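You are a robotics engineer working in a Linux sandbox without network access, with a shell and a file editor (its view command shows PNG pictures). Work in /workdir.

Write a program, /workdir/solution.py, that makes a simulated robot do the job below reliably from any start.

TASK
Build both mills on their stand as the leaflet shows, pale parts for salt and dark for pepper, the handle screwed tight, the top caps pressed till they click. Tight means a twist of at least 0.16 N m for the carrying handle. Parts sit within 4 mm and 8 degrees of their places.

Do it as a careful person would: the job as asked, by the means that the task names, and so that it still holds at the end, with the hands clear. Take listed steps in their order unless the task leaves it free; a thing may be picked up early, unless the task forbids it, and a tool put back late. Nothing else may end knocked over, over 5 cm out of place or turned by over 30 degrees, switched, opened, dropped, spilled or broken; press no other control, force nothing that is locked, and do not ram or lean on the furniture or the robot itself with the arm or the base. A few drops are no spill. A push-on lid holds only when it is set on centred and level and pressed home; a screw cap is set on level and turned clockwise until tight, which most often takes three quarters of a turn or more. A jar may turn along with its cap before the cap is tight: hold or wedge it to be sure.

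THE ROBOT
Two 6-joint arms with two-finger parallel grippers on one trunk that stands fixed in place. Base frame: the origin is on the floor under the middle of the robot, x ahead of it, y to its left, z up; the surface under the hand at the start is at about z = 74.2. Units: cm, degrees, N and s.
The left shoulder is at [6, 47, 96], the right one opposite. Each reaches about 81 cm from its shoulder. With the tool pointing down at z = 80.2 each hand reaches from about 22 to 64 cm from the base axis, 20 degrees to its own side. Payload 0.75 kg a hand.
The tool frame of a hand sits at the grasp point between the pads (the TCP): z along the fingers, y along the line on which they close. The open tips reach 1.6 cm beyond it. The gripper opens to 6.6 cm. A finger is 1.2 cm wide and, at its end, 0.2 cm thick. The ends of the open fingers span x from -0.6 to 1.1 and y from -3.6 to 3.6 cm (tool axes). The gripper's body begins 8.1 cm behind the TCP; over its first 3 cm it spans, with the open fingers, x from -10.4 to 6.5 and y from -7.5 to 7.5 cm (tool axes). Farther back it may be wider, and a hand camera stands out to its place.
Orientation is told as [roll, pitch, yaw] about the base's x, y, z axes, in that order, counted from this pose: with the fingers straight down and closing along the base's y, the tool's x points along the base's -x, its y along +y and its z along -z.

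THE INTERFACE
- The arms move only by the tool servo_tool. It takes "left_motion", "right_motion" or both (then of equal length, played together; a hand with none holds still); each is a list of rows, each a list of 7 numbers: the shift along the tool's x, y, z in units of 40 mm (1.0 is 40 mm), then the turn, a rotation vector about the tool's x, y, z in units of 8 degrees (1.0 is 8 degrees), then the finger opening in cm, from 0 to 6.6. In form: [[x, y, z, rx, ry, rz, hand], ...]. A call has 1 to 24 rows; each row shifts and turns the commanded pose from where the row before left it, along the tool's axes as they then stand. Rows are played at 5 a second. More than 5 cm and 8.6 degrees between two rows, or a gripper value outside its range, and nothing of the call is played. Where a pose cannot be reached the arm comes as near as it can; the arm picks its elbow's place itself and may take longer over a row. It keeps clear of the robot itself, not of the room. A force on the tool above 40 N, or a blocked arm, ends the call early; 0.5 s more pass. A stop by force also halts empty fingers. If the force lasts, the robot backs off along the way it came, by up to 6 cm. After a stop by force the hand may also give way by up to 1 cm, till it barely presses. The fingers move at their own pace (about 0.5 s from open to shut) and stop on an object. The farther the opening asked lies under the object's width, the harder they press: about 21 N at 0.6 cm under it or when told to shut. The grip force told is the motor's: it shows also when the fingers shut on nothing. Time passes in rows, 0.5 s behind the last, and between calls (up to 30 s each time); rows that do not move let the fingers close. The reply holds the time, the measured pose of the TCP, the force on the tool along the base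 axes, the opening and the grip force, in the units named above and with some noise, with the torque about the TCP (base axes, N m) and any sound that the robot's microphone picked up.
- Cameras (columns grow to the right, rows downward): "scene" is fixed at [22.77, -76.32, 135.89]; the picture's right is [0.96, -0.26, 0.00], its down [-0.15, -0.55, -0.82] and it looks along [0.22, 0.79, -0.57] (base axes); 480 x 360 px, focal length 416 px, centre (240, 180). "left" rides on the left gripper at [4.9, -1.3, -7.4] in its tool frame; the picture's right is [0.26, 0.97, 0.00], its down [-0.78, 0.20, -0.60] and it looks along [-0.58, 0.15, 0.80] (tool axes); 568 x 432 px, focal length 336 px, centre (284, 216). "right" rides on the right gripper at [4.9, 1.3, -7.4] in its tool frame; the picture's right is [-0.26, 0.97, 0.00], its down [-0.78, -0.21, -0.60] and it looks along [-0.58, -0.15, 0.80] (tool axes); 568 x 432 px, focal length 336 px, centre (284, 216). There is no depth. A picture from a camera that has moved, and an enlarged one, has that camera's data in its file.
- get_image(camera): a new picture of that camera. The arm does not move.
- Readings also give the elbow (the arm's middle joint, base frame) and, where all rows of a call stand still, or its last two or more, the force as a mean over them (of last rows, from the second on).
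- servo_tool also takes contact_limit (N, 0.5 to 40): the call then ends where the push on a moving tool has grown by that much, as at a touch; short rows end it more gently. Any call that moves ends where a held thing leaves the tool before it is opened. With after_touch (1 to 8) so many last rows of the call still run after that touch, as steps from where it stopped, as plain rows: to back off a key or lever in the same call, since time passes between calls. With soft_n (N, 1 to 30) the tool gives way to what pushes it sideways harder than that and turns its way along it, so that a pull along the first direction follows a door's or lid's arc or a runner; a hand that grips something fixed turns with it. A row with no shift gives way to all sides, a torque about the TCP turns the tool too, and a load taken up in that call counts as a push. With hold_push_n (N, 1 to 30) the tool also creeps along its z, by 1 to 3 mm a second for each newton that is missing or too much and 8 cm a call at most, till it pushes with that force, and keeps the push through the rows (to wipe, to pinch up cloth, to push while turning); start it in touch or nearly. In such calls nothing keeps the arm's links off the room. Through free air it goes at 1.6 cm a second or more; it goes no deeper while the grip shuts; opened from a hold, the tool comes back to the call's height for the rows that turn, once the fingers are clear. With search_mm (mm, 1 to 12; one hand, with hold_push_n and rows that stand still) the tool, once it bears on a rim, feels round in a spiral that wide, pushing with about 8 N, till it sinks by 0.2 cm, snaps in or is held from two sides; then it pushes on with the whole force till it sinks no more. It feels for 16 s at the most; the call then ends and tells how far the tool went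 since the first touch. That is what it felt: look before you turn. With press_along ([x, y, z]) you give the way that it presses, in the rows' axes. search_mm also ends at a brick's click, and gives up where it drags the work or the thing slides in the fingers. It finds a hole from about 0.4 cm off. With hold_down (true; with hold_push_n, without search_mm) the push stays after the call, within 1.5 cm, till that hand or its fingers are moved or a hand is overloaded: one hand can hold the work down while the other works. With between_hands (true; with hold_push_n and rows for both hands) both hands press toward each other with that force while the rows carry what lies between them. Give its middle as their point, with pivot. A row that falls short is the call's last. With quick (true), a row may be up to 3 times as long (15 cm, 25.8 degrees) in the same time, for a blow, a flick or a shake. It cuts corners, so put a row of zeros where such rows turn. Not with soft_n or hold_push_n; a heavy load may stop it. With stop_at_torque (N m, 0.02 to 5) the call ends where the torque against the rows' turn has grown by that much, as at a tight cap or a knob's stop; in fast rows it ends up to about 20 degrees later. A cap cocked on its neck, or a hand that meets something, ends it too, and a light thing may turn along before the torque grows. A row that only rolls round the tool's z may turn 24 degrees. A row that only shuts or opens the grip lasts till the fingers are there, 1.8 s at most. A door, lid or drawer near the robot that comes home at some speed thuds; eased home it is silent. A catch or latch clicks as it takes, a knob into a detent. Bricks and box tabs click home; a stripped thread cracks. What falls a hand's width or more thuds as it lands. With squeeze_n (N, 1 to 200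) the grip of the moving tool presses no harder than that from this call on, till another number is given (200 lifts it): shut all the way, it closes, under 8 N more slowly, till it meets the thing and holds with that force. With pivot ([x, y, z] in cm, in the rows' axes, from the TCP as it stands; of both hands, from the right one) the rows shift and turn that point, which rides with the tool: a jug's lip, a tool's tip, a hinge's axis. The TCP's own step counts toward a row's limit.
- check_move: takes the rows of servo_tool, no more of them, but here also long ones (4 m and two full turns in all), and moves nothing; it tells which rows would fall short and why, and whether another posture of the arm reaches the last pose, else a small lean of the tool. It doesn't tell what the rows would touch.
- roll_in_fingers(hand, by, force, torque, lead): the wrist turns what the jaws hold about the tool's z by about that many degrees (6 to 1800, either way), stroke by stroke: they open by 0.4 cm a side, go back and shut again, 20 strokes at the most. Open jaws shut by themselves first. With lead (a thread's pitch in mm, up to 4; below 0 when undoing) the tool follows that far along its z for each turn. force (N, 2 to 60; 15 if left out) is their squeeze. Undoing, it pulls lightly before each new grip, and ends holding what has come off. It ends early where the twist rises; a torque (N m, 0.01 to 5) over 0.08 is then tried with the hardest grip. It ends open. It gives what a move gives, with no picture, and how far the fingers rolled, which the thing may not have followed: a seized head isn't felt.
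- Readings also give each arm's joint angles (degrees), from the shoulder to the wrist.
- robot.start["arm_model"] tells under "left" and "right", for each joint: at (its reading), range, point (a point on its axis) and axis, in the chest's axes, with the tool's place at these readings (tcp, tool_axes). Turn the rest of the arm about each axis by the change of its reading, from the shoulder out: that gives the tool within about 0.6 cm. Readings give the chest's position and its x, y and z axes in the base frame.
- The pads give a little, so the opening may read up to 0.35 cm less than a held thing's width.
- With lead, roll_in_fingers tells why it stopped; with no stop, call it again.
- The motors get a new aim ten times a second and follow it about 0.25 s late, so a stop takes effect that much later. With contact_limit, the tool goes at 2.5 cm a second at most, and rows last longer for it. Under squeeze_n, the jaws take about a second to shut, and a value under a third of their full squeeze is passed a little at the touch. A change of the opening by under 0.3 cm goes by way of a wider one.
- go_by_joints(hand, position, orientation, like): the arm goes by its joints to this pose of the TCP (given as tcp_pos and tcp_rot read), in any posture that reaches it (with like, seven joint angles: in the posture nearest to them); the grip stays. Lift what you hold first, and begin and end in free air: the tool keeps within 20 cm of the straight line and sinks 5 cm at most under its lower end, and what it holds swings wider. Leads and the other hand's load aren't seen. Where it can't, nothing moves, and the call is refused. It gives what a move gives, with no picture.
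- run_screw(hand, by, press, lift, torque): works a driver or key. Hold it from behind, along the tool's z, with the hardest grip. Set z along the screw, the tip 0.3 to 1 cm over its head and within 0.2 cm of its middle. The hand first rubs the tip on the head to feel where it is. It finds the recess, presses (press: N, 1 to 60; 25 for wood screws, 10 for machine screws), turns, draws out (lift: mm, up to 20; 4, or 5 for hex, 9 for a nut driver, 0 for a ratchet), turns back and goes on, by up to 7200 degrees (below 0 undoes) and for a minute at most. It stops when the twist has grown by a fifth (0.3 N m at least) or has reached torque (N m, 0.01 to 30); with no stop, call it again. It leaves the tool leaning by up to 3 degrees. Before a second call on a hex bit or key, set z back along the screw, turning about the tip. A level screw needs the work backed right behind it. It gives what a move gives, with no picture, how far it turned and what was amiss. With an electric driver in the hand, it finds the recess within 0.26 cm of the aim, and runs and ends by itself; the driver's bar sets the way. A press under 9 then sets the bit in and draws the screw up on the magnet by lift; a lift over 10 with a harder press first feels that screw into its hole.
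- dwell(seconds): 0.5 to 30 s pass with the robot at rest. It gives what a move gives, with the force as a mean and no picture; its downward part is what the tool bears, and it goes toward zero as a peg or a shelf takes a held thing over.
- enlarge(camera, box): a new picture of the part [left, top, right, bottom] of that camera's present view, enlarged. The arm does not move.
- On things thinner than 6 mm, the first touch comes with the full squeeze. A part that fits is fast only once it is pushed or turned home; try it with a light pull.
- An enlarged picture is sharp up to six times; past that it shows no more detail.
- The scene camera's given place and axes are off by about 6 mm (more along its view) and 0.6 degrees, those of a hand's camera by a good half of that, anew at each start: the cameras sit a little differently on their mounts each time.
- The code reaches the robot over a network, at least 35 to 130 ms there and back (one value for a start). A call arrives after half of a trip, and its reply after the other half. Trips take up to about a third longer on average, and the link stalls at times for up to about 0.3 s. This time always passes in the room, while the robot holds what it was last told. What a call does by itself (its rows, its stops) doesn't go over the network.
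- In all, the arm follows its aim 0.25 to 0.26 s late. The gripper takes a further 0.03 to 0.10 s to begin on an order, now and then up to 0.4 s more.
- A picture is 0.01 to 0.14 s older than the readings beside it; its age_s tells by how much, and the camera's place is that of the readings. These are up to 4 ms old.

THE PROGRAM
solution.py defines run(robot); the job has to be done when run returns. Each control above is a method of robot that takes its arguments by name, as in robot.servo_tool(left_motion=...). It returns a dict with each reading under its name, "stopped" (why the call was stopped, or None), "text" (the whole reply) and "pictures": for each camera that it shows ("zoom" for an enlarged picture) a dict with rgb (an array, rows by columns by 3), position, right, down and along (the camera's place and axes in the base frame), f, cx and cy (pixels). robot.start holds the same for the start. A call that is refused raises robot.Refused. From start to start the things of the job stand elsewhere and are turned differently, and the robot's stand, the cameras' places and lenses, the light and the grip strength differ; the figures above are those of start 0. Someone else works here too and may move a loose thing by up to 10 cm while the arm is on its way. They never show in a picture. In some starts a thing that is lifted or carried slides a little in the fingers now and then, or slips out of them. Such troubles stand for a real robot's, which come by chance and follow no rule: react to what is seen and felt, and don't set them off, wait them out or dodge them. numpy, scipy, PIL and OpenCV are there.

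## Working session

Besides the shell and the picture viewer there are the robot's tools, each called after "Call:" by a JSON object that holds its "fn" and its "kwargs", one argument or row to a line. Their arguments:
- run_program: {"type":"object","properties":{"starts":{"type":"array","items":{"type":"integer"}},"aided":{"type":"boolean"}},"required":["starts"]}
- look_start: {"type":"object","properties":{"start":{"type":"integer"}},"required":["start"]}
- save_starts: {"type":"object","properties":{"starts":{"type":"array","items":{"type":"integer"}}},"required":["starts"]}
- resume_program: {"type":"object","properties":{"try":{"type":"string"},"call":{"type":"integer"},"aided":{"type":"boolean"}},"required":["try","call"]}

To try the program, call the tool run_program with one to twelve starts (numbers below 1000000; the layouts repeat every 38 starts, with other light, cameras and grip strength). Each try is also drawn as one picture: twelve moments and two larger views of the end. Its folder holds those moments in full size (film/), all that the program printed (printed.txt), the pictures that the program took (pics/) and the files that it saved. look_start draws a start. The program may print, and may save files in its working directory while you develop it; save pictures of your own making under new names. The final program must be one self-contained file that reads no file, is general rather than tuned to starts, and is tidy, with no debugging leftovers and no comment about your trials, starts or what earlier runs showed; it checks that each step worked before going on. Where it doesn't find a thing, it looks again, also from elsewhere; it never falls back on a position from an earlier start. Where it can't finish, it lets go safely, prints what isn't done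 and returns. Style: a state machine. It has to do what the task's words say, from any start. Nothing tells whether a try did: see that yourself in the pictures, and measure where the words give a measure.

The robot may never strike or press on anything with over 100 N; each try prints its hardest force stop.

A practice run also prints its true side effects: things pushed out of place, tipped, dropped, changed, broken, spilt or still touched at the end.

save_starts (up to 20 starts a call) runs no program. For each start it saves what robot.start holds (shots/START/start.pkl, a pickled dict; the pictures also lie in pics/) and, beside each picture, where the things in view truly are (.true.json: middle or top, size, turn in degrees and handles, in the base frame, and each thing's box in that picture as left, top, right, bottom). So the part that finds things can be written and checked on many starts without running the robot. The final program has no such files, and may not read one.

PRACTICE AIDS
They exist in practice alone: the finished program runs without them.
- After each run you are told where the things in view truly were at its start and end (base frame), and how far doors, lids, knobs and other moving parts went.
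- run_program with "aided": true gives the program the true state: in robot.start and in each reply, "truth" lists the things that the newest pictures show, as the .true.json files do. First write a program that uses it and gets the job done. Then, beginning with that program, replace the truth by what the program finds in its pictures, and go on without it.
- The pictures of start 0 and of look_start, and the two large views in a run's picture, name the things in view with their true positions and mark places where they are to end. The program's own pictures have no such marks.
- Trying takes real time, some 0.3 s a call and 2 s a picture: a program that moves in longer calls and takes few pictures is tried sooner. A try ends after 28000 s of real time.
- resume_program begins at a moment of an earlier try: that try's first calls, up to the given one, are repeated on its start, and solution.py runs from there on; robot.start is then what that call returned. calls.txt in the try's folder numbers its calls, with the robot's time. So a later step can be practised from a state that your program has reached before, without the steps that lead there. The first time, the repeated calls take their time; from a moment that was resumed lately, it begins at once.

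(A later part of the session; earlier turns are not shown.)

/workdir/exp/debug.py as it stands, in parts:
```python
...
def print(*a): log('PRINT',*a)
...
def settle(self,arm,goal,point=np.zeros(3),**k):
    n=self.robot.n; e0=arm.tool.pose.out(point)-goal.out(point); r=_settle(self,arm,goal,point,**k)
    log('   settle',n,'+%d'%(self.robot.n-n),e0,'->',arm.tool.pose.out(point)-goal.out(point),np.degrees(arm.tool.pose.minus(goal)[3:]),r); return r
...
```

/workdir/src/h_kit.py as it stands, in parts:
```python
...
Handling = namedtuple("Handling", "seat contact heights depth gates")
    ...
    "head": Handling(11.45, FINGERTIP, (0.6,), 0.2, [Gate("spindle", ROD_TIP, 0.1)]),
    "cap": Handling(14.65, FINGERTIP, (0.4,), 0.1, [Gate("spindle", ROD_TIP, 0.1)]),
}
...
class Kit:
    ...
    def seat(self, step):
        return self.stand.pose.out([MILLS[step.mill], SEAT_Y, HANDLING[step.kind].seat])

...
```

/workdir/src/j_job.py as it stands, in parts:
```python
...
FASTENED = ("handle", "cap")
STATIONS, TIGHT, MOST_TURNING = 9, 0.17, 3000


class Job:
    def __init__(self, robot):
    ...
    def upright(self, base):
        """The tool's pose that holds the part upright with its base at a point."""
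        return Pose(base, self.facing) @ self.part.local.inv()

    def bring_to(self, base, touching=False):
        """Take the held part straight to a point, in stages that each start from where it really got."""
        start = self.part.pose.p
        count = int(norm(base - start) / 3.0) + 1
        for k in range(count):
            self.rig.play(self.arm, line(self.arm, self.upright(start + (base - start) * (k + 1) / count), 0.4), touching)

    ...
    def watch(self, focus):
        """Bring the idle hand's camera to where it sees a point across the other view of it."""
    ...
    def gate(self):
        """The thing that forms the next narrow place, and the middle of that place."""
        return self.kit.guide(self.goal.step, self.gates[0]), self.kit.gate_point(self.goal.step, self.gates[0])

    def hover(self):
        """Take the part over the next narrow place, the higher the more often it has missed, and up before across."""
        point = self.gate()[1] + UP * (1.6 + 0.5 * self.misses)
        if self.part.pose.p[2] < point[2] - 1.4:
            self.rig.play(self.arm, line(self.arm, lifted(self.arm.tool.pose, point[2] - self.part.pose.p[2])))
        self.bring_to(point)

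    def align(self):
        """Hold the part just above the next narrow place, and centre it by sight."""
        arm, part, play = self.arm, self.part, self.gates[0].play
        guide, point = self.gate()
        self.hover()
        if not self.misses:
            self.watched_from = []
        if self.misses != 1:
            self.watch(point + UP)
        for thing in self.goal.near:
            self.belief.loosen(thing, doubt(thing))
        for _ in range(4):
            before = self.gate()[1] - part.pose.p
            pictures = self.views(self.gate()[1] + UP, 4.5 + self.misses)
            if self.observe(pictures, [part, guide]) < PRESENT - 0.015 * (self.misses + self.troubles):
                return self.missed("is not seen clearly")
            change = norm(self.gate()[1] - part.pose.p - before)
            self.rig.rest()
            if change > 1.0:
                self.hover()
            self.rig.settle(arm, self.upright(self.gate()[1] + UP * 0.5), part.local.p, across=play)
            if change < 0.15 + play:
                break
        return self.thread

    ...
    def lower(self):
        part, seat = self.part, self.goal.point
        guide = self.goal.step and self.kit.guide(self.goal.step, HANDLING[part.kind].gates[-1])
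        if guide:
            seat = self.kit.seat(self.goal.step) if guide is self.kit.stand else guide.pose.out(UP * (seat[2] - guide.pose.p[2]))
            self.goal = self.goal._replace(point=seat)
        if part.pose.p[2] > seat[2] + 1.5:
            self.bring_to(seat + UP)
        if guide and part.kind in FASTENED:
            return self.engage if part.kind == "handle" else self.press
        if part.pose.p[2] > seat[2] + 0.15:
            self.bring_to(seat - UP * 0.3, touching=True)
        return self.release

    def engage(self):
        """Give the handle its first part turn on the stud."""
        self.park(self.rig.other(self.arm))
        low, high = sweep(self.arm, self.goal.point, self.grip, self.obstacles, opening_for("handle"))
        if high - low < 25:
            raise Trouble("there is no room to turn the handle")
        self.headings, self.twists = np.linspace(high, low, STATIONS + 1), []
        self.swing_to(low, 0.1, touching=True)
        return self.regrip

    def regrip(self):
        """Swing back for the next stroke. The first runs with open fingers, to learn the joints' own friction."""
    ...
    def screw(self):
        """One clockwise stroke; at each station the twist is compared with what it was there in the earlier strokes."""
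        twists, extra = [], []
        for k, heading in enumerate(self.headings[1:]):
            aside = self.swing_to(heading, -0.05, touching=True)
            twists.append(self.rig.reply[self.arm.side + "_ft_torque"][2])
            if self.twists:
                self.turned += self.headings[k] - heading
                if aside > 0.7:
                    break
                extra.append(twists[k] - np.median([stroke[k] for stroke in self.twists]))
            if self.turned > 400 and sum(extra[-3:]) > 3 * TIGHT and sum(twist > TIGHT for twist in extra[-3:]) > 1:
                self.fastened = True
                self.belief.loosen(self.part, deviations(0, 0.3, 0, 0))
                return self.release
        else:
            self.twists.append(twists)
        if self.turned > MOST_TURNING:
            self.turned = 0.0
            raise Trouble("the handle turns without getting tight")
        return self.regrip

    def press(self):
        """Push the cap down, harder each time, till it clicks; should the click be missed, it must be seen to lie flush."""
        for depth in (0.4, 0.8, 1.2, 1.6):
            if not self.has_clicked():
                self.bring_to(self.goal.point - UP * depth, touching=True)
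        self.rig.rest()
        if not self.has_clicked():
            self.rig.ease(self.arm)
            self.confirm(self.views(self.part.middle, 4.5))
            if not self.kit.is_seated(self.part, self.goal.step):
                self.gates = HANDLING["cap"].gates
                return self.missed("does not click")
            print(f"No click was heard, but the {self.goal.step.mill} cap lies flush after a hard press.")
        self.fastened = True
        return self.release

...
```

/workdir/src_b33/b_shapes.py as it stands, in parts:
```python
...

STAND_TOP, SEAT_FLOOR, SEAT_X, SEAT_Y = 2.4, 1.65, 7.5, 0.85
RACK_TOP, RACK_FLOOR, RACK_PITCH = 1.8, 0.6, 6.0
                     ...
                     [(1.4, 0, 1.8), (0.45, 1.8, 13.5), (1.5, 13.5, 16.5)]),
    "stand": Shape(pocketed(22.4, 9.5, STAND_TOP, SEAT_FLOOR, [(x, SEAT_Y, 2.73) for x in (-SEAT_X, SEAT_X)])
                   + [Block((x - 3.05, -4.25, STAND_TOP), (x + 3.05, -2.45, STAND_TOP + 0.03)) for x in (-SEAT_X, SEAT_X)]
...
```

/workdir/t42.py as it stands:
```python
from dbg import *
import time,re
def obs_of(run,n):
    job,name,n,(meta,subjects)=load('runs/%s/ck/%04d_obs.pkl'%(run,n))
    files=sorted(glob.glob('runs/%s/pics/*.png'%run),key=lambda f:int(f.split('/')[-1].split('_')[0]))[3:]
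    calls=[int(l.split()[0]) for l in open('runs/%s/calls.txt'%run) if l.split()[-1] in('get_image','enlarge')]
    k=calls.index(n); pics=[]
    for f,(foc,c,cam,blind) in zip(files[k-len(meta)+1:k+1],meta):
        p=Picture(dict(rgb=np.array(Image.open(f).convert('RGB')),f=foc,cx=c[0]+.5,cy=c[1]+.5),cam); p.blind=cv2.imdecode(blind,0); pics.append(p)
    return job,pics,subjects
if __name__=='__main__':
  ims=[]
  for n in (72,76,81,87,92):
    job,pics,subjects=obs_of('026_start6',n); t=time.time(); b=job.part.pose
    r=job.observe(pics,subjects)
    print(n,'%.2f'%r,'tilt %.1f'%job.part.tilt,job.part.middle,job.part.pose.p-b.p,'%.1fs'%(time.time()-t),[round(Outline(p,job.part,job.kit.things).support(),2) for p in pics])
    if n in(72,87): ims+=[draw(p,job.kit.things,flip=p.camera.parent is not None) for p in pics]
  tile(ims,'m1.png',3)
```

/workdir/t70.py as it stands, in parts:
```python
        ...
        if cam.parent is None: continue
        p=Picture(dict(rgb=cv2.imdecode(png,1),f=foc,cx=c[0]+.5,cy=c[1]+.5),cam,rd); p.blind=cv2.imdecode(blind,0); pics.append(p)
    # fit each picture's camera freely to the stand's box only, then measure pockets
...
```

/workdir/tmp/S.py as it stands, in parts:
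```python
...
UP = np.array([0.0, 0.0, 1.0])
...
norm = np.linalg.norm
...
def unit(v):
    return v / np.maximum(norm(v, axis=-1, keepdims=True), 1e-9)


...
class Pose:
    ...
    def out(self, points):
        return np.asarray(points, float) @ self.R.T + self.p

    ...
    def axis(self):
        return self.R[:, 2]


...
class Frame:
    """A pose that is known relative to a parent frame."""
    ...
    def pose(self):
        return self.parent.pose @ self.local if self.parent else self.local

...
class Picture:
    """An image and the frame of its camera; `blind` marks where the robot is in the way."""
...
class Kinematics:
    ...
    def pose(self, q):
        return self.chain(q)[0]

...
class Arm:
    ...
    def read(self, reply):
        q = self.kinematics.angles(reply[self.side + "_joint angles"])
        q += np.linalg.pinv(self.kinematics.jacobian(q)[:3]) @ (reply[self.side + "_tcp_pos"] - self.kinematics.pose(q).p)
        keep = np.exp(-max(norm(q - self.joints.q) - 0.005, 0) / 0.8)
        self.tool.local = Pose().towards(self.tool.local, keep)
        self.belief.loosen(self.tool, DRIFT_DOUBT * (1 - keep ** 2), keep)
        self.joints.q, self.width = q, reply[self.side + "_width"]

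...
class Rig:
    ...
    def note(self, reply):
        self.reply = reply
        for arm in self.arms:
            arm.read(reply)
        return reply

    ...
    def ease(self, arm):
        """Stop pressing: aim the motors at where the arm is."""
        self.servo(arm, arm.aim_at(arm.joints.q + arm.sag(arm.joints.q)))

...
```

```bash
cd /workdir; cat src/i_survey.py src/g_find.py
```

```text
# --------------------------------------------------------------------------------------
# Looking over the whole table
# --------------------------------------------------------------------------------------

PRESENT, CLEAR = 0.42, 0.52
SURE = 0.165
SLIDES = list(product((0.6, 1.5, 2.6), (0, -7, 7, -14, 14, -21, 21)))
TILES = [(x, y) for x in (36, 58) for y in (-20, 18)]
# Where a hand looks, from which way and how steeply: x, y, heading, slope (mirrored for the right hand).
VIEWS = ((40, 8, -45, 50), (35, 24, -75, 60), (50, 24, -90, 60), (45, 8, -90, 60), (33, 10, -15, 80),
         (40, 16, 30, 60), (50, 24, 60, 60), (58, 10, -25, 45))


def doubt(thing):
    """How far a thing may have strayed unnoticed from where it is believed to be."""
    if thing.kind not in HANDLING:
        return deviations(0.05, 0.01, 0.05, 0.2)
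    if isinstance(thing.parent, Thing):
        return deviations(0.05, 0.03, 0.3, 0.01)
    if thing.parent:
        lever = np.eye(6)
        lever[:3, 3:] = np.cross(np.eye(3), thing.local.p - HANDLING[thing.kind].contact).T
        return lever @ np.diag(np.r_[0.12, 0.05, 0.12, np.radians([0.6, 1.5, 0.6])] ** 2) @ lever.T
    if thing.tilt > 45:
        return deviations(0.15, 0.05, 1.0, 3.0)
    if thing.kind == "spindle":
        return deviations(0.06, 0.12, 0.2, 0.01)
    return deviations(0.15, 0.03, 2.0 if thing.kind == "head" else 0.2, 0.01)


def slid(thing, drop, degrees):
    """A held thing's place in the tool's frame, had it slid down and swung between the fingers."""
    contact = HANDLING[thing.kind].contact
    return Pose(contact - drop * thing.parent.pose.R[2], turn_y(np.radians(degrees))) @ Pose(-contact) @ thing.local


class Survey:
    """Pictures from all round, in which the kit is found anew."""

    def __init__(self, rig, kit, pictures):
        self.rig, self.belief, self.kit, self.pictures = rig, rig.belief, kit, pictures

    def taken_by(self, camera):
        return [picture for picture in self.pictures if picture.camera is camera]

    def recall(self):
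        """Fit each picture with the arms as they then stood; then aim each again with all that was learnt."""
        now = self.rig.reply
        for learning, picture in product((True, False), self.pictures):
            self.rig.note(picture.readings)
            saved = self.belief.saved()
            self.belief.fit([picture], self.kit.things)
            if not learning:
                self.belief.restore(saved)
        self.rig.note(now)

    def find_fingers(self):
        """Fit each hand's camera to its own dark fingers, the one thing that all its pictures share."""
        for arm in self.rig.arms:
            palest = np.max([picture.rgb for picture in self.taken_by(arm.camera)], axis=0)
            outline = Picture(dict(self.rig.lenses[arm.side], rgb=np.clip(palest, 60, 110)), arm.camera)
            self.belief.fit([outline], [Thing("open fingers", Pose(), arm.tool)], coarse=(20.0, 12.0, 6.0))

    def find_stand(self):
        """Keep the stand where it was if it is clearly there; else take the best of that and some new finds."""
        stand, overhead = self.kit.stand, self.taken_by(self.rig.scene)
        saved, fixed = self.belief.saved(), [stand, *self.kit.built.values()]
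        best, resting = (PRESENT, None), standing(headings=range(-120, -59, 3))
        finds = (find for pictures in (overhead, self.pictures) for find in search(pictures, "stand", resting, STAND_AREA)[:3])
        for find in chain([None], finds):
            if find:
                stand.local = find.thing.pose
                self.belief.loosen(stand, deviations(1.5, 0.03, 0.1, 2.0), keep=0)
            else:
                self.belief.loosen(stand, 25 * doubt(stand))
            self.belief.fit(overhead, fixed)
            best = max(best, (support(overhead, fixed, fixed), self.belief.saved()), key=lambda pair: pair[0])
            self.belief.restore(saved)
            if best[0] > CLEAR + 0.05:
                break
        if not best[1]:
            raise Trouble("the stand is not to be seen")
        self.belief.restore(best[1])

    def find_rack(self):
        spindles = [thing.pose.p for thing in self.kit.loose if thing.kind == "spindle"]
        if spindles and not self.kit.racks:
            rack = search(self.pictures, "rack", standing(headings=range(0, 180, 4)), around(spindles[0], 11), self.kit.things)[0].thing
            self.belief.loosen(rack, 25 * doubt(rack))
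            self.kit.racks.append(rack)
        for thing in self.kit.loose:
            if thing.kind in RACKED and thing.tilt < 4 and thing.pose.p[2] < TABLE + 1:
                base = np.r_[thing.pose.p[:2], TABLE + RACK_FLOOR]
                thing.local = Pose(base - UP * RACK_FLOOR * all(rack.distance(base[None]) > 0 for rack in self.kit.racks))

    def strays(self, lost, reach):
        """Where a part that was lost may have got to: on its side, on the stand, or part way to its seat."""
        step, things, area = self.kit.todo[0], self.kit.things, around(lost.middle, reach)
        finds = search(self.pictures, lost.kind, lying(lost.kind) + standing([STAND_TOP]), area, things)
        finds = [find for find in finds if find.thing.tilt > 45 or self.kit.stand.distance(find.thing.pose.p[None] - UP) < 0]
        goal = self.kit.seat_goal(step)
        if lost.kind == step.kind and norm((lost.pose.p - goal.point)[:2]) < 4:
            finds += [pinpoint(self.pictures, lost.kind, Pose(goal.point + UP * z), things) for z in np.arange(0, goal.rise, 0.15)]
        return finds

    def find_parts(self, lost, reach, refuted, bears_out):
        """Replace the loose parts by the best finds that have room beside each other; doubtful ones must be borne out."""
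        kit, earlier = self.kit, self.kit.loose
        kit.loose, wanted = [], Counter(step.kind for step in kit.todo)
        for thing in earlier:
            self.belief.forget(thing)
        self.recall()
        finds = self.strays(lost, reach) if lost and lost.kind in wanted else []
        finds += [pinpoint(self.pictures, thing.kind, thing.pose, kit.things) for thing in earlier]
        for kind in wanted:
            finds += search(self.pictures, kind, standing((0.0, RACK_FLOOR) if kind in RACKED else (0.0,)), WORK_AREA, kit.things)

        def trust(find):
            return find.score / 2 ** sum(thing.kind == find.thing.kind and norm(thing.middle - find.thing.middle) < 1.5 for thing in refuted)

        rejected = []
        for find in sorted(finds, key=trust, reverse=True):
            thing = find.thing
            others = [other for other in rejected if other.kind == thing.kind]
            if not wanted[thing.kind] or len(others) > 8 or any(is_alike(thing.pose, other.pose) for other in others):
                continue
            if is_within(thing, WORK_AREA) and has_room(thing, kit.loose if kit.is_threaded(thing, kit.todo[0]) else kit.things):
                if (trust(find) > SURE and thing.tilt < 45) or bears_out(thing):
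                    wanted[thing.kind] -= 1
                    kit.loose.append(thing)
                else:
                    rejected.append(thing)
        self.find_rack()
        for thing in kit.loose:
            self.belief.loosen(thing, 2 * doubt(thing) + deviations(0, 0.2, 5.0, 0) * kit.is_threaded(thing, kit.todo[0]))
        self.recall()
        for thing in kit.loose:
            thing.shade = shade(self.pictures, thing)


# --------------------------------------------------------------------------------------
# Finding things on the table
# --------------------------------------------------------------------------------------

Find = namedtuple("Find", "score thing")
WORK_AREA = np.array([[20.0, -44.0], [74.0, 44.0]])
STAND_AREA = np.array([[36.0, -18.0], [60.0, 18.0]])
RACKED = ("spindle", "handle")


def evidence(pictures, thing, shifts, blur, others=(), spacing=7.0):
    """For each level shift of a thing, the edge evidence along its outlines."""
    total, views = np.zeros(len(shifts)), np.zeros(len(shifts))
    for picture in pictures:
        if not picture.shows(thing.middle + shifts[::7]).any():
            continue
        outline = Outline(picture, thing, others, spacing, whole=True)
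        if len(outline) < 4:
            continue
        every = len(outline) // 90 + 1
        q = picture.pose.into(outline.points[::every]).astype(np.float32)[:, None] + (shifts @ picture.pose.R).astype(np.float32)
        u, v = (np.round(q[..., k] / np.maximum(q[..., 2], 1) * picture.f + picture.centre[k]).astype(np.int32) for k in (0, 1))
        seen = (u >= 0) & (u < picture.size[0]) & (v >= 0) & (v < picture.size[1])
        u, v = u * seen, v * seen
        seen &= picture.blind[v, u] == 0
        weight = len(outline) / (len(outline) + 12)
        total += weight * (picture.ridge_maps(blur)[direction_bins(outline.across[::every])[:, None], v, u] * seen).mean(0, np.float32)
        views += weight * seen.mean(0)
    return total / 100 / (views + 1)


def lattice(reach, pitch):
    steps = np.arange(-reach + pitch / 2, reach, pitch)
    return np.array([(x, y, 0) for x in steps for y in steps])


def pinpoint(pictures, kind, pose, others):
    """The best place for a thing close to a given pose."""
    shifts = lattice(0.35, 0.07)
    scores = evidence(pictures, Thing(kind, pose), shifts, 1.0, others, 4.0)
    return Find(scores.max(), Thing(kind, pose.moved(shifts[scores.argmax()])))


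def is_alike(pose, other):
    return norm(pose.minus(other) * [1, 1, 1, 8, 8, 8]) < 1.0


def is_within(thing, area):
    return (area[0] < thing.middle[:2]).all() and (thing.middle[:2] < area[1]).all()


def search(pictures, kind, resting, area, others=(), count=6):
    """The likeliest places in an area for a thing that rests in one of the given ways, best first."""
    tiles = np.ceil((area[1] - area[0]) / 12).astype(int)
    centres = [np.r_[area.mean(0) + 12 * (np.array(ij) - (tiles - 1) / 2), 0] for ij in np.ndindex(*tiles)]
    coarse, peaks = lattice(6, 0.3), []
    for pose, centre in product(resting, centres):
        scores = evidence(pictures, Thing(kind, pose.moved(centre)), coarse, 2.0)
        for _ in range(3):
            best = scores.argmax()
            peaks.append((scores[best], pose.moved(centre + coarse[best])))
            scores[norm(coarse - coarse[best], axis=1) < 1.5] = -1
    finds = []
    for _, pose in sorted(peaks, key=lambda peak: -peak[0]):
        if len(finds) < count and not any(is_alike(pose, find.thing.pose) for find in finds):
            finds.append(pinpoint(pictures, kind, pose, others))
    return sorted(finds, key=lambda find: -find.score)


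def around(point, reach):
    return point[:2] + np.array([[-reach], [reach]])


def standing(heights=(0.0,), headings=(0,)):
    return [Pose(UP * (TABLE + height), turn_z(heading)) for height in heights for heading in headings]


def lying(kind):
    """The ways in which a part may lie on its side."""
    shape = SHAPES[kind]
    near, far = shape.width_at(0) / 2, shape.width_at(shape.height) / 2
    droop = np.arctan2(near - far, shape.height)
    return [Pose(UP * (TABLE + near), turn_z(heading) @ turn_y(np.pi / 2 + droop))
            for heading in np.arange(0, 360, np.clip(60 / shape.height, 4, 15))]


def has_room(thing, things):
    """Whether a thing could be there without running into the others."""
    spheres = thing.spheres()
    solid = [other for other in things if not (other.kind == "rack" and thing.kind in RACKED)]
    return all((other.distance(spheres[:, :3]) > np.maximum(spheres[:, 3] - 0.7, spheres[:, 3] / 2)).all() for other in solid)


def shade(pictures, thing):
    """How pale a thing's near side looks."""
    radius, bottom, top = thing.shape.bulk[-1, :3]
    axis = thing.pose.out(np.linspace(bottom, top, 9)[3:-1, None] * UP)
    samples = []
    for picture in pictures:
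        points = axis + 0.9 * radius * unit((picture.pose.p - axis) * [1, 1, 0])
        points = points[picture.shows(points)]
        if len(points):
            samples += list(picture.sample(picture.tone, picture.project(points)[0][None])[0].mean(1))
    return np.median(samples) if samples else 0.0
```

```bash
cd /workdir; python3 - <<'EOF'
s=open('t70.py').read()
s=s.replace("        p=Picture(dict(rgb=cv2.imdecode(png,1)","        rig.note(rd); cam=Frame(cam.pose)\n        p=Picture(dict(rgb=cv2.imdecode(png,1)")
s=s.replace("sum()<4","sum()<3").replace("<0.55","<0.4")
open('t70.py','w').write(s)
EOF
python3 t70.py
```

```text
runs/033_start22 14 [-7.37  0.76  7.52  0.74  2.75]
runs/033_start23 12 [-7.42  0.74  7.42  0.74  2.68]
runs/033_start24 15 [-7.47  0.63  7.34  0.72  2.72]
runs/033_start25 9 [-7.43  0.44  7.31  0.84  2.69]
runs/033_start26 15 [-7.4   0.74  7.4   0.74  2.71]
runs/033_start27 16 [-7.41  0.7   7.42  0.72  2.69]
runs/033_start31 5 [-7.57  0.88  7.31  0.93  2.74]
runs/033_start32 9 [-7.25  0.74  7.52  0.88  2.66]
runs/033_start35 18 [-7.37  0.76  7.46  0.71  2.69]
runs/033_start46 14 [-7.39  0.7   7.39  0.75  2.68]
[-7.41  0.74  7.41  0.74  2.69]
```

```bash
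cd /workdir; cat > t71.py <<'EOF'
import glob,re,numpy as np
from collections import defaultdict
np.set_printoptions(precision=2,suppress=True)
D=defaultdict(list)
for f in glob.glob('runs/033_*/out.txt')+glob.glob('runs/029_*/out.txt'):
    L=open(f).read().split('\n'); lastplay=None
    for l in L:
        m=re.match(r"\d+ (\w+) \('(\w+)', (\S+)\)",l)
        if m:
            if m[1]=='release' and lastplay and m[2]!='handle': D[m[2]].append(lastplay)
            continue
        m=re.match(r"\s+play \d+ (\w) \d+ err \[(.*?)\]",l)
        if m:
            e=np.array(m[2].split(),float); s=1 if m[1]=='l' else -1
            r=np.array([42,-40*s]); r=r/np.linalg.norm(r)
            lastplay=[e[:2]@r,(e[1]*r[0]-e[0]*r[1])*s,e[2]]
for k,v in D.items():
    v=np.array(v); print(k,len(v),v.mean(0),v.std(0),np.polyfit(v[:,2],v[:,0],1))
EOF
python3 t71.py; cat src/d_kin.py | head -70
```

```text
foot 39 [ 0.14 -0.04  0.42] [0.06 0.05 0.05] [ 0.53 -0.09]
spindle 37 [0.04 0.01 0.14] [0.07 0.08 0.11] [ 0.38 -0.02]
spring 37 [0.09 0.01 0.31] [0.07 0.06 0.06] [ 0.38 -0.02]
ring 34 [ 0.11 -0.    0.38] [0.06 0.05 0.14] [ 0.35 -0.02]
barrel 35 [ 0.11 -0.02  0.39] [0.05 0.05 0.03] [ 0.5  -0.09]
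collar 34 [0.19 0.01 0.48] [0.08 0.05 0.03] [ 0.6 -0.1]
head 37 [0.14 0.04 0.42] [0.08 0.07 0.12] [0.21 0.05]
cap 38 [0.23 0.02 0.66] [0.19 0.07 0.52] [0.33 0.01]


# --------------------------------------------------------------------------------------
# The arm's kinematics
# --------------------------------------------------------------------------------------

DOWNWARD = np.diag([-1.0, 1.0, -1.0])


def turn_y(angle):
    c, s = np.cos(angle), np.sin(angle)
    return np.array([[c, 0, s], [0, 1, 0], [-s, 0, c]])


def leaning(heading, lean):
    """Tool axes with the jaws level and the fingers pointing `lean` degrees up from down, towards `heading`."""
    return turn_z(heading) @ turn_y(-np.radians(lean)) @ DOWNWARD


class Kinematics:
    """Waist, shoulder, elbow and a ball wrist; angles in radians, signed alike for both arms."""

    def __init__(self, model, chest):
        points, self.sign = np.array(model["point"]), np.sign(model["axis"][0][2])
        self.shoulder = points[1] + chest
        self.upper, self.fore = norm(points[3] - points[1]), norm(points[5] - points[3])
        self.hand = norm(model["tcp"] - points[5])
        self.crank = np.arccos((points[3] - points[1])[2] / self.upper) - np.radians(model["at"][1])
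        self.low, self.high = np.sort([self.angles(r) for r in np.array(model["range"]).T], axis=0)

    def angles(self, reading):
        return np.radians(np.delete(reading, 2)) * [self.sign, 1, 1, self.sign, 1, self.sign]

    def chain(self, q):
        """The tool's pose, and a point and the axis of each joint."""
        waist = turn(UP * q[0])
        elbow = self.shoulder + self.upper * waist @ turn_y(q[1] + self.crank)[:, 2]
        fore = waist @ turn_y(q[1] + q[2]) @ turn(UP * q[3])
        wrist = elbow + self.fore * fore[:, 2]
        R = fore @ turn_y(q[4]) @ turn(UP * q[5])
        points = np.array([self.shoulder, self.shoulder, elbow, wrist, wrist, wrist])
        axes = np.array([UP, waist[:, 1], waist[:, 1], fore[:, 2], fore[:, 1], R[:, 2]])
        return Pose(wrist + self.hand * R[:, 2], R), points, axes

    def pose(self, q):
        return self.chain(q)[0]

    def jacobian(self, q):
        tool, points, axes = self.chain(q)
        return np.c_[np.cross(axes, tool.p - points), axes].T

    def slack(self, pose):
        """How much farther the wrist could reach, in cm."""
        return self.upper + self.fore - norm(pose.p - self.hand * pose.axis - self.shoulder)

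    def solve(self, pose):
        """The joint angles for a pose, with the wrist bent the usual way; None if out of reach."""
        to_wrist = pose.p - self.hand * pose.axis - self.shoulder
        far = norm(to_wrist)
        if not 12 < far < self.upper + self.fore:
            return None
        bend = np.arccos((far ** 2 - self.upper ** 2 - self.fore ** 2) / (2 * self.upper * self.fore))
        rise = np.arccos(to_wrist[2] / far) - np.arcsin(self.fore * np.sin(bend) / far)
        q = np.array([np.arctan2(to_wrist[1], to_wrist[0]), rise - self.crank, bend + self.crank, 0, 0, 0])
        W = (turn(UP * q[0]) @ turn_y(q[1] + q[2])).T @ pose.R
        q[3:] = np.arctan2(W[1, 2], W[0, 2]), np.arccos(np.clip(W[2, 2], -1, 1)), np.arctan2(W[2, 1], -W[2, 0])
        return q
```

```bash
cd /workdir; python3 - <<'EOF'
def sub(f,a,b):
    s=open(f).read(); assert s.count(a)==1,(f,a,s.count(a)); open(f,'w').write(s.replace(a,b))
sub('src/b_shapes.py','2.4, 1.65, 7.5, 0.85','2.4, 1.65, 7.4, 0.75')
sub('src/b_shapes.py','SEAT_Y, 2.73)','SEAT_Y, 2.71)')
sub('src/h_kit.py','Handling(14.65,','Handling(14.8,')
sub('src/j_job.py','(0.4, 0.8, 1.2, 1.6)','(0.5, 0.9, 1.3, 1.7)')
sub('src/j_job.py','''        start = self.part.pose.p
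        count = int(norm(base - start) / 3.0) + 1
''','''        start, outwards = self.part.pose.p, unit((base - self.arm.kinematics.shoulder) * [1, 1, 0])
        base = base - outwards * STRAYING * max(self.goal.point[2] - base[2], 0)
        count = int(norm(base - start) / 3.0) + 1
''')
sub('src/j_job.py','''STATIONS, TIGHT, MOST_TURNING = 9, 0.17, 3000
''','''STATIONS, TIGHT, MOST_TURNING = 9, 0.17, 3000
# Held up by a seat, the soft arm strays outwards by this share of the depth that it is aimed under it.
STRAYING = 0.4
''')
sub('src/j_job.py','''            self.bring_to(seat - UP * 0.3, touching=True)
        return self.release
''','''            self.bring_to(seat - UP * 0.3, touching=True)
        return self.centre if guide else self.release

    def centre(self):
        """The parts have some play on each other: stop pressing, and bring this one onto its mill's own axis."""
        part = self.part
        self.rig.ease(self.arm)
        place = np.r_[self.kit.seat(self.goal.step)[:2], part.pose.p[2]]
        if norm(place - part.pose.p) > 0.13:
            self.rig.settle(self.arm, self.upright(place), part.local.p, tries=3)
        if part.pose.p[2] > place[2] + 0.25:
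            self.bring_to(place, touching=True)
        return self.release
''')
sub('src/j_job.py','''        self.fastened = True
        return self.release

    def has_clicked''','''        self.fastened = True
        return self.centre

    def has_clicked''')
sub('src/j_job.py','''        guide, point = self.gate()
        self.hover()
        if not self.misses:
            self.watched_from = []
        if self.misses != 1:
            self.watch(point + UP)
''','''        guide, point = self.gate()
        self.hover()
        if not self.misses:
            self.watched_from = []
        if self.misses != 1:
            self.watch(point + UP)
''')
EOF
grep -n "SEAT_Y\|SEAT_X" src/*.py; python3 build.py exp/debug.py
```

```text
src/b_shapes.py:154:STAND_TOP, SEAT_FLOOR, SEAT_X, SEAT_Y = 2.4, 1.65, 7.4, 0.75
src/b_shapes.py:174:    "stand": Shape(pocketed(22.4, 9.5, STAND_TOP, SEAT_FLOOR, [(x, SEAT_Y, 2.71) for x in (-SEAT_X, SEAT_X)])
src/b_shapes.py:175:                   + [Block((x - 3.05, -4.25, STAND_TOP), (x + 3.05, -2.45, STAND_TOP + 0.03)) for x in (-SEAT_X, SEAT_X)]
src/b_shapes.py:176:                   + [Lathe([(0.4, STAND_TOP, 0), (0.4, 3.8, 0), (0.28, 4.0, 1), (0, 4.0, 0)], at=(0, SEAT_Y, 0))],
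src/h_kit.py:27:MILLS = {"salt": -SEAT_X, "pepper": SEAT_X, None: 0.0}
src/h_kit.py:67:        return self.stand.pose.out([MILLS[step.mill], SEAT_Y, HANDLING[step.kind].seat])
src/h_kit.py:73:        axis = [MILLS[step.mill], SEAT_Y] if gate.kind == "stand" else [0, 0]
src/h_kit.py:97:        mirror = self.stand.pose.out([-MILLS[step.mill], SEAT_Y, 0])
```

Call:
{"fn": "run_program", "kwargs": {
  "starts": [27,35,46,56,41,52,44,59],
  "aided": true
}}

```text
start 27: the program ran to its end; ended at 1542 s after 1024 calls; force stops 0; side effects: none; picture: runs/034_start27/film.png
truly, at the start (base frame, cm): mill stand middle [48.3, 0.0, 76.1], turned -89.0 degrees; mill foot middle [40.3, 21.6, 75.0], turned -78.0 degrees; salt spindle middle [61.5, 5.5, 81.5], turned -90.0 degrees; mill spring middle [32.3, 24.1, 75.0], turned 76.0 degrees; grinding ring middle [30.9, 16.3, 75.6], turned -7.0 degrees; mill barrel middle [60.7, 14.8, 77.6], turned -77.0 degrees; guide collar middle [52.6, 22.4, 74.9], turned 10.0 degrees; salt head middle [36.9, 8.3, 75.7], turned 75.0 degrees; mill foot middle [33.2, -0.6, 75.0], turned -9.0 degrees; pepper spindle middle [61.5, -0.5, 81.5], turned -90.0 degrees; mill spring middle [32.8, -6.5, 75.1], turned 10.0 degrees; grinding ring middle [35.6, -20.5, 75.6], turned -98.0 degrees; mill barrel middle [60.4, -16.2, 77.6], turned 50.0 degrees; guide collar middle [43.0, -18.4, 75.0], turned -73.0 degrees; pepper head middle [51.3, -18.6, 75.7], turned -81.0 degrees; carrying handle middle [56.7, -8.1, 82.4], turned 7.0 degrees
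truly, at the end (base frame, cm): mill stand middle [48.2, 0.0, 76.1], turned -88.0 degrees; mill foot middle [48.7, 7.4, 76.7], turned -34.0 degrees; salt spindle middle [48.7, 7.4, 83.0], turned -106.0 degrees; mill spring middle [48.6, 7.5, 79.4], turned -4.0 degrees; grinding ring middle [48.7, 7.4, 77.6], turned -127.0 degrees; mill barrel middle [48.7, 7.4, 81.1], turned -90.0 degrees; guide collar middle [48.8, 7.3, 84.8], turned -16.0 degrees; salt head middle [48.8, 7.3, 87.2], turned 65.0 degrees; mill foot middle [49.2, -7.3, 76.7], turned -65.0 degrees; pepper spindle middle [49.2, -7.3, 83.0], turned -151.0 degrees; mill spring middle [49.2, -7.3, 79.4], turned -10.0 degrees; grinding ring middle [49.3, -7.3, 77.6], turned -16.0 degrees; mill barrel middle [49.3, -7.3, 81.1], turned 85.0 degrees; guide collar middle [49.2, -7.4, 84.8], turned -68.0 degrees; pepper head middle [49.2, -7.4, 87.2], turned -90.0 degrees; carrying handle middle [49.0, 0.0, 84.8], turned 17.0 degrees

start 35: the program ran to its end; ended at 1403 s after 987 calls; force stops 0; side effects: none; picture: runs/034_start35/film.png
truly, at the start (base frame, cm): mill stand middle [49.2, -5.5, 76.1], turned -90.0 degrees; mill foot middle [39.0, 4.1, 75.0], turned -69.0 degrees; salt spindle middle [61.3, 3.0, 81.5], turned -86.0 degrees; mill spring middle [28.9, 20.6, 75.0], turned -28.0 degrees; grinding ring middle [34.9, 12.3, 75.6], turned -96.0 degrees; mill barrel middle [49.5, 21.1, 77.5], turned 74.0 degrees; guide collar middle [42.1, 12.9, 75.0], turned -93.0 degrees; salt head middle [54.9, 11.7, 75.7], turned -83.0 degrees; mill foot middle [37.0, -4.5, 75.0], turned 8.0 degrees; pepper spindle middle [61.7, -3.0, 81.5], turned -86.0 degrees; mill spring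 middle [29.7, -15.9, 75.1], turned -19.0 degrees; grinding ring middle [34.0, -24.0, 75.6], turned -90.0 degrees; mill barrel middle [60.1, -23.0, 77.6], turned 4.0 degrees; guide collar middle [41.5, -24.1, 75.0], turned -43.0 degrees; pepper head middle [49.8, -25.4, 75.7], turned -94.0 degrees; carrying handle middle [62.9, -16.5, 82.4], turned 174.0 degrees
truly, at the end (base frame, cm): mill stand middle [49.3, -5.4, 76.1], turned -90.0 degrees; mill foot middle [50.1, 1.9, 76.7], turned -63.0 degrees; salt spindle middle [50.1, 1.9, 83.1], turned -85.0 degrees; mill spring middle [50.2, 1.8, 79.5], turned -102.0 degrees; grinding ring middle [50.1, 1.8, 77.6], turned -34.0 degrees; mill barrel middle [50.1, 1.8, 81.1], turned 31.0 degrees; guide collar middle [50.0, 1.9, 84.8], turned -115.0 degrees; salt head middle [50.0, 1.9, 87.2], turned -82.0 degrees; mill foot middle [50.1, -12.9, 76.7], turned -24.0 degrees; pepper spindle middle [50.1, -12.9, 83.0], turned -167.0 degrees; mill spring middle [50.0, -12.9, 79.4], turned -96.0 degrees; grinding ring middle [50.1, -12.8, 77.6], turned -41.0 degrees; mill barrel middle [50.1, -12.9, 81.1], turned 17.0 degrees; guide collar middle [50.0, -12.9, 84.8], turned -17.0 degrees; pepper head middle [50.0, -12.9, 87.2], turned -92.0 degrees; carrying handle middle [50.1, -5.4, 84.8], turned -172.0 degrees

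start 46: the program ran to its end; ended at 1311 s after 938 calls; force stops 0; side effects: none; picture: runs/034_start46/film.png
truly, at the start (base frame, cm): mill stand middle [50.2, -9.6, 76.1], turned -88.0 degrees; mill foot middle [37.6, -5.2, 75.0], turned -112.0 degrees; salt spindle middle [60.9, -3.9, 81.5], turned -95.0 degrees; mill spring middle [34.9, 1.2, 75.1], turned -155.0 degrees; grinding ring middle [34.4, 9.8, 75.6], turned -107.0 degrees; mill barrel middle [58.4, 12.2, 77.6], turned 2.0 degrees; guide collar middle [42.4, 11.1, 75.0], turned 11.0 degrees; salt head middle [50.9, 6.4, 75.7], turned 175.0 degrees; mill foot middle [35.0, -15.5, 75.0], turned -90.0 degrees; pepper spindle middle [60.3, -9.9, 81.5], turned -95.0 degrees; mill spring middle [29.6, -14.1, 75.1], turned 154.0 degrees; grinding ring middle [33.9, -28.0, 75.6], turned -88.0 degrees; mill barrel middle [61.7, -30.6, 77.6], turned -93.0 degrees; guide collar middle [42.3, -30.3, 75.0], turned -99.0 degrees; pepper head middle [53.4, -28.5, 75.7], turned -76.0 degrees; carrying handle middle [59.1, -20.6, 82.4], turned 50.0 degrees
truly, at the end (base frame, cm): mill stand middle [50.5, -9.5, 76.1], turned -87.0 degrees; mill foot middle [50.9, -2.2, 76.7], turned -90.0 degrees; salt spindle middle [50.9, -2.2, 83.0], turned -65.0 degrees; mill spring middle [51.0, -2.1, 79.4], turned -161.0 degrees; grinding ring middle [50.9, -2.2, 77.6], turned 178.0 degrees; mill barrel middle [50.9, -2.2, 81.1], turned -33.0 degrees; guide collar middle [50.9, -2.1, 84.8], turned -33.0 degrees; salt head middle [50.9, -2.1, 87.2], turned 161.0 degrees; mill foot middle [51.7, -17.0, 76.7], turned -123.0 degrees; pepper spindle middle [51.7, -16.9, 83.0], turned -117.0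 degrees; mill spring middle [51.8, -17.0, 79.5], turned 132.0 degrees; grinding ring middle [51.6, -16.9, 77.6], turned 35.0 degrees; mill barrel middle [51.5, -16.9, 81.1], turned -34.0 degrees; guide collar middle [51.6, -16.9, 84.8], turned -70.0 degrees; pepper head middle [51.6, -16.9, 87.2], turned -73.0 degrees; carrying handle middle [51.2, -9.5, 84.8], turned 65.0 degrees

start 56: the program ran to its end; ended at 1437 s after 1010 calls; force stops 0; side effects: none; picture: runs/034_start56/film.png
truly, at the start (base frame, cm): mill stand middle [49.2, -5.5, 76.1], turned -90.0 degrees; mill foot middle [38.4, -2.0, 75.0], turned -97.0 degrees; salt spindle middle [60.8, 0.2, 81.5], turned -96.0 degrees; mill spring middle [66.8, 15.7, 75.0], turned 40.0 degrees; grinding ring middle [31.7, 16.4, 75.6], turned 33.0 degrees; mill barrel middle [61.2, 12.4, 77.6], turned -93.0 degrees; guide collar middle [40.5, 17.5, 74.9], turned -27.0 degrees; salt head middle [53.4, 17.7, 75.7], turned -84.0 degrees; mill foot middle [38.6, -12.9, 75.0], turned -94.0 degrees; pepper spindle middle [60.2, -5.8, 81.5], turned -96.0 degrees; mill spring middle [30.8, 5.0, 75.1], turned 46.0 degrees; grinding ring middle [35.0, -21.7, 75.6], turned -178.0 degrees; mill barrel middle [58.4, -22.0, 77.6], turned -175.0 degrees; guide collar middle [43.2, -22.2, 75.0], turned -90.0 degrees; pepper head middle [50.9, -24.8, 75.7], turned -95.0 degrees; carrying handle middle [39.8, 8.1, 82.4], turned -73.0 degrees
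truly, at the end (base frame, cm): mill stand middle [49.2, -5.5, 76.1], turned -90.0 degrees; mill foot middle [49.9, 1.9, 76.7], turned -41.0 degrees; salt spindle middle [49.9, 1.9, 83.0], turned -108.0 degrees; mill spring middle [49.9, 1.8, 79.4], turned -28.0 degrees; grinding ring middle [49.9, 1.8, 77.6], turned -58.0 degrees; mill barrel middle [49.8, 1.8, 81.1], turned -107.0 degrees; guide collar middle [49.8, 1.9, 84.8], turned -73.0 degrees; salt head middle [49.9, 1.9, 87.2], turned -128.0 degrees; mill foot middle [50.1, -12.9, 76.7], turned -142.0 degrees; pepper spindle middle [50.1, -12.9, 83.0], turned -105.0 degrees; mill spring middle [50.1, -12.7, 79.4], turned -42.0 degrees; grinding ring middle [50.0, -12.9, 77.6], turned 128.0 degrees; mill barrel middle [50.0, -12.8, 81.1], turned 159.0 degrees; guide collar middle [50.0, -12.9, 84.8], turned -106.0 degrees; pepper head middle [50.0, -12.9, 87.2], turned -83.0 degrees; carrying handle middle [49.9, -5.4, 84.8], turned -88.0 degrees

start 41: the program ran to its end; ended at 1951 s after 1239 calls; force stops 0; side effects: none; picture: runs/034_start41/film.png
truly, at the start (base frame, cm): mill stand middle [49.2, -5.5, 76.1], turned -90.0 degrees; mill foot middle [50.9, -22.7, 75.0], turned -30.0 degrees; salt spindle middle [60.2, 0.3, 81.5], turned -94.0 degrees; mill spring middle [38.2, -9.7, 75.1], turned 27.0 degrees; grinding ring middle [33.3, 10.1, 75.6], turned -131.0 degrees; mill barrel middle [61.0, 9.9, 77.6], turned -146.0 degrees; guide collar middle [42.4, 15.2, 75.0], turned 105.0 degrees; salt head middle [52.0, 11.8, 75.7], turned -143.0 degrees; mill foot middle [38.1, -1.8, 75.0], turned 117.0 degrees; pepper spindle middle [59.8, -5.7, 81.5], turned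 -94.0 degrees; mill spring middle [65.3, -10.5, 75.1], turned -23.0 degrees; grinding ring middle [30.6, -24.7, 75.6], turned 94.0 degrees; mill barrel middle [60.0, -23.0, 77.6], turned -90.0 degrees; guide collar middle [41.6, -25.0, 75.0], turned -97.0 degrees; pepper head middle [34.0, -15.7, 75.7], turned 171.0 degrees; carrying handle middle [40.0, 7.2, 82.4], turned 83.0 degrees
truly, at the end (base frame, cm): mill stand middle [49.3, -5.5, 76.1], turned -90.0 degrees; mill foot middle [50.1, -12.8, 76.7], turned 0.0 degrees; salt spindle middle [50.0, 1.9, 83.1], turned -103.0 degrees; mill spring middle [50.2, -12.6, 79.4], turned 109.0 degrees; grinding ring middle [50.1, 1.9, 77.6], turned -63.0 degrees; mill barrel middle [50.0, 1.9, 81.1], turned -157.0 degrees; guide collar middle [50.0, 1.9, 84.8], turned 121.0 degrees; salt head middle [50.0, 1.9, 87.2], turned -150.0 degrees; mill foot middle [50.0, 1.9, 76.7], turned 146.0 degrees; pepper spindle middle [50.1, -12.8, 83.0], turned -171.0 degrees; mill spring middle [50.1, 1.8, 79.5], turned -68.0 degrees; grinding ring middle [50.1, -12.9, 77.6], turned 31.0 degrees; mill barrel middle [50.1, -12.9, 81.1], turned -36.0 degrees; guide collar middle [50.0, -12.8, 84.8], turned -81.0 degrees; pepper head middle [50.0, -12.8, 87.2], turned 160.0 degrees; carrying handle middle [50.1, -5.5, 84.8], turned 70.0 degrees

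start 52: the program ran to its end; ended at 1672 s after 1004 calls; force stops 0; side effects: none; picture: runs/034_start52/film.png
truly, at the start (base frame, cm): mill stand middle [50.3, -3.3, 76.1], turned -90.0 degrees; mill foot middle [37.6, 1.9, 75.0], turned -61.0 degrees; salt spindle middle [63.0, -0.6, 81.5], turned -93.0 degrees; mill spring middle [30.2, 2.1, 75.1], turned 119.0 degrees; grinding ring middle [31.9, 17.0, 75.5], turned 131.0 degrees; mill barrel middle [59.9, 14.9, 77.6], turned 55.0 degrees; guide collar middle [40.7, 16.5, 75.0], turned -52.0 degrees; salt head middle [50.1, 14.1, 75.7], turned -10.0 degrees; mill foot middle [32.7, -8.9, 75.0], turned 136.0 degrees; pepper spindle middle [62.7, -6.6, 81.5], turned -93.0 degrees; grinding ring middle [34.9, -19.1, 75.6], turned 169.0 degrees; mill barrel middle [60.1, -21.8, 77.6], turned 129.0 degrees; guide collar middle [42.5, -22.0, 75.0], turned -90.0 degrees; pepper head middle [51.1, -25.3, 75.7], turned -177.0 degrees; carrying handle middle [62.3, -12.6, 83.0], turned -93.0 degrees; top cap middle [53.3, -19.2, 75.0], turned 152.0 degrees
truly, at the end (base frame, cm): mill stand middle [50.4, -3.3, 76.1], turned -89.0 degrees; mill foot middle [51.1, 4.2, 76.7], turned -69.0 degrees; salt spindle middle [51.1, 4.2, 83.0], turned -107.0 degrees; mill spring middle [30.2, 2.1, 75.1], turned 119.0 degrees; grinding ring middle [31.9, 17.0, 75.5], turned 131.0 degrees; mill barrel middle [59.9, 14.9, 77.6], turned 55.0 degrees; guide collar middle [40.7, 16.5, 75.0], turned -52.0 degrees; salt head middle [50.1, 14.1, 75.7], turned -10.0 degrees; mill foot middle [51.3, -10.6, 76.7], turned 80.0 degrees; pepper spindle middle [51.3, -10.6, 83.0], turned -102.0 degrees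; mill spring middle [51.1, 4.2, 79.4], turned 116.0 degrees; grinding ring middle [34.9, -19.1, 75.6], turned 169.0 degrees; mill barrel middle [60.1, -21.8, 77.6], turned 129.0 degrees; guide collar middle [42.5, -22.0, 75.0], turned -90.0 degrees; pepper head middle [51.1, -25.3, 75.7], turned -177.0 degrees; carrying handle middle [51.2, -3.3, 84.8], turned -80.0 degrees

start 44: the program ran to its end; ended at 1412 s after 991 calls; force stops 0; side effects: none; picture: runs/034_start44/film.png
truly, at the start (base frame, cm): mill stand middle [44.0, 1.7, 76.1], turned -89.0 degrees; mill foot middle [31.4, 5.1, 75.0], turned -137.0 degrees; salt spindle middle [56.5, 5.5, 81.5], turned -90.0 degrees; mill spring middle [32.7, 15.5, 75.1], turned -61.0 degrees; grinding ring middle [30.3, 23.6, 75.5], turned -138.0 degrees; mill barrel middle [54.0, 22.0, 77.6], turned -150.0 degrees; guide collar middle [38.3, 19.0, 75.0], turned -169.0 degrees; salt head middle [45.8, 17.7, 75.7], turned -85.0 degrees; mill foot middle [27.3, -3.1, 75.0], turned -88.0 degrees; pepper spindle middle [56.5, -0.5, 81.5], turned -90.0 degrees; mill spring middle [29.1, -11.5, 75.1], turned -58.0 degrees; grinding ring middle [28.5, -19.5, 75.6], turned -87.0 degrees; mill barrel middle [53.7, -15.7, 77.6], turned 87.0 degrees; guide collar middle [37.4, -18.7, 75.0], turned 162.0 degrees; pepper head middle [46.2, -16.6, 75.7], turned -91.0 degrees; carrying handle middle [34.6, -11.9, 82.4], turned -16.0 degrees
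truly, at the end (base frame, cm): mill stand middle [44.5, 1.7, 76.1], turned -92.0 degrees; mill foot middle [45.5, 8.9, 76.7], turned -97.0 degrees; salt spindle middle [45.5, 8.9, 83.1], turned -77.0 degrees; grinding ring middle [45.6, 9.0, 77.6], turned 172.0 degrees; mill barrel middle [45.6, 9.1, 81.1], turned 153.0 degrees; guide collar middle [45.5, 9.0, 84.8], turned 178.0 degrees; salt head middle [45.5, 9.0, 87.2], turned -80.0 degrees; mill foot middle [45.1, -5.6, 76.7], turned -175.0 degrees; pepper spindle middle [45.0, -5.7, 83.0], turned -136.0 degrees; mill spring middle [45.1, -5.6, 79.4], turned -157.0 degrees; grinding ring middle [45.1, -5.7, 77.6], turned 2.0 degrees; mill barrel middle [45.1, -5.7, 81.1], turned 130.0 degrees; guide collar middle [45.1, -5.7, 84.8], turned 166.0 degrees; pepper head middle [45.0, -5.7, 87.2], turned -91.0 degrees; carrying handle middle [45.3, 1.7, 84.8], turned -1.0 degrees; top cap middle [45.5, 9.0, 89.8], turned -142.0 degrees

start 59: the program ran to its end; ended at 1426 s after 1003 calls; force stops 0; side effects: none; picture: runs/034_start59/film.png
truly, at the start (base frame, cm): mill stand middle [49.2, -5.5, 76.1], turned -90.0 degrees; mill foot middle [33.8, 6.2, 75.0], turned 128.0 degrees; salt spindle middle [61.5, -0.7, 81.5], turned -88.0 degrees; mill spring middle [39.5, -5.9, 75.1], turned 164.0 degrees; grinding ring middle [31.6, 18.7, 75.5], turned 127.0 degrees; mill barrel middle [61.6, 19.9, 77.5], turned -3.0 degrees; guide collar middle [42.3, 15.7, 75.0], turned -101.0 degrees; salt head middle [51.8, 13.0, 75.7], turned -98.0 degrees; mill foot middle [34.0, -15.7, 75.0], turned 121.0 degrees; pepper spindle middle [61.7, -6.7, 81.5], turned -88.0 degrees; mill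 spring middle [40.4, -12.6, 75.1], turned 9.0 degrees; grinding ring middle [34.3, -24.9, 75.6], turned 114.0 degrees; mill barrel middle [60.4, -20.7, 77.6], turned 119.0 degrees; guide collar middle [42.9, -22.2, 75.0], turned -162.0 degrees; pepper head middle [52.2, -23.9, 75.7], turned 89.0 degrees; carrying handle middle [58.4, 9.0, 82.4], turned 121.0 degrees
truly, at the end (base frame, cm): mill stand middle [49.1, -5.6, 76.1], turned -93.0 degrees; mill foot middle [50.2, 1.9, 76.7], turned -172.0 degrees; salt spindle middle [50.2, 1.8, 83.1], turned -64.0 degrees; mill spring middle [50.1, 2.0, 79.5], turned 167.0 degrees; grinding ring middle [50.2, 1.8, 77.6], turned -139.0 degrees; mill barrel middle [50.1, 1.8, 81.1], turned -43.0 degrees; guide collar middle [50.2, 1.8, 84.8], turned -126.0 degrees; salt head middle [50.1, 1.8, 87.2], turned -118.0 degrees; mill foot middle [49.5, -13.0, 76.7], turned 71.0 degrees; pepper spindle middle [49.5, -12.9, 83.0], turned -97.0 degrees; mill spring middle [49.4, -12.8, 79.4], turned 74.0 degrees; grinding ring middle [49.4, -13.0, 77.6], turned 144.0 degrees; mill barrel middle [49.5, -13.0, 81.1], turned 91.0 degrees; guide collar middle [49.5, -12.9, 84.8], turned -157.0 degrees; pepper head middle [49.5, -12.9, 87.2], turned 70.0 degrees; carrying handle middle [49.8, -5.6, 84.8], turned 89.0 degrees
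```

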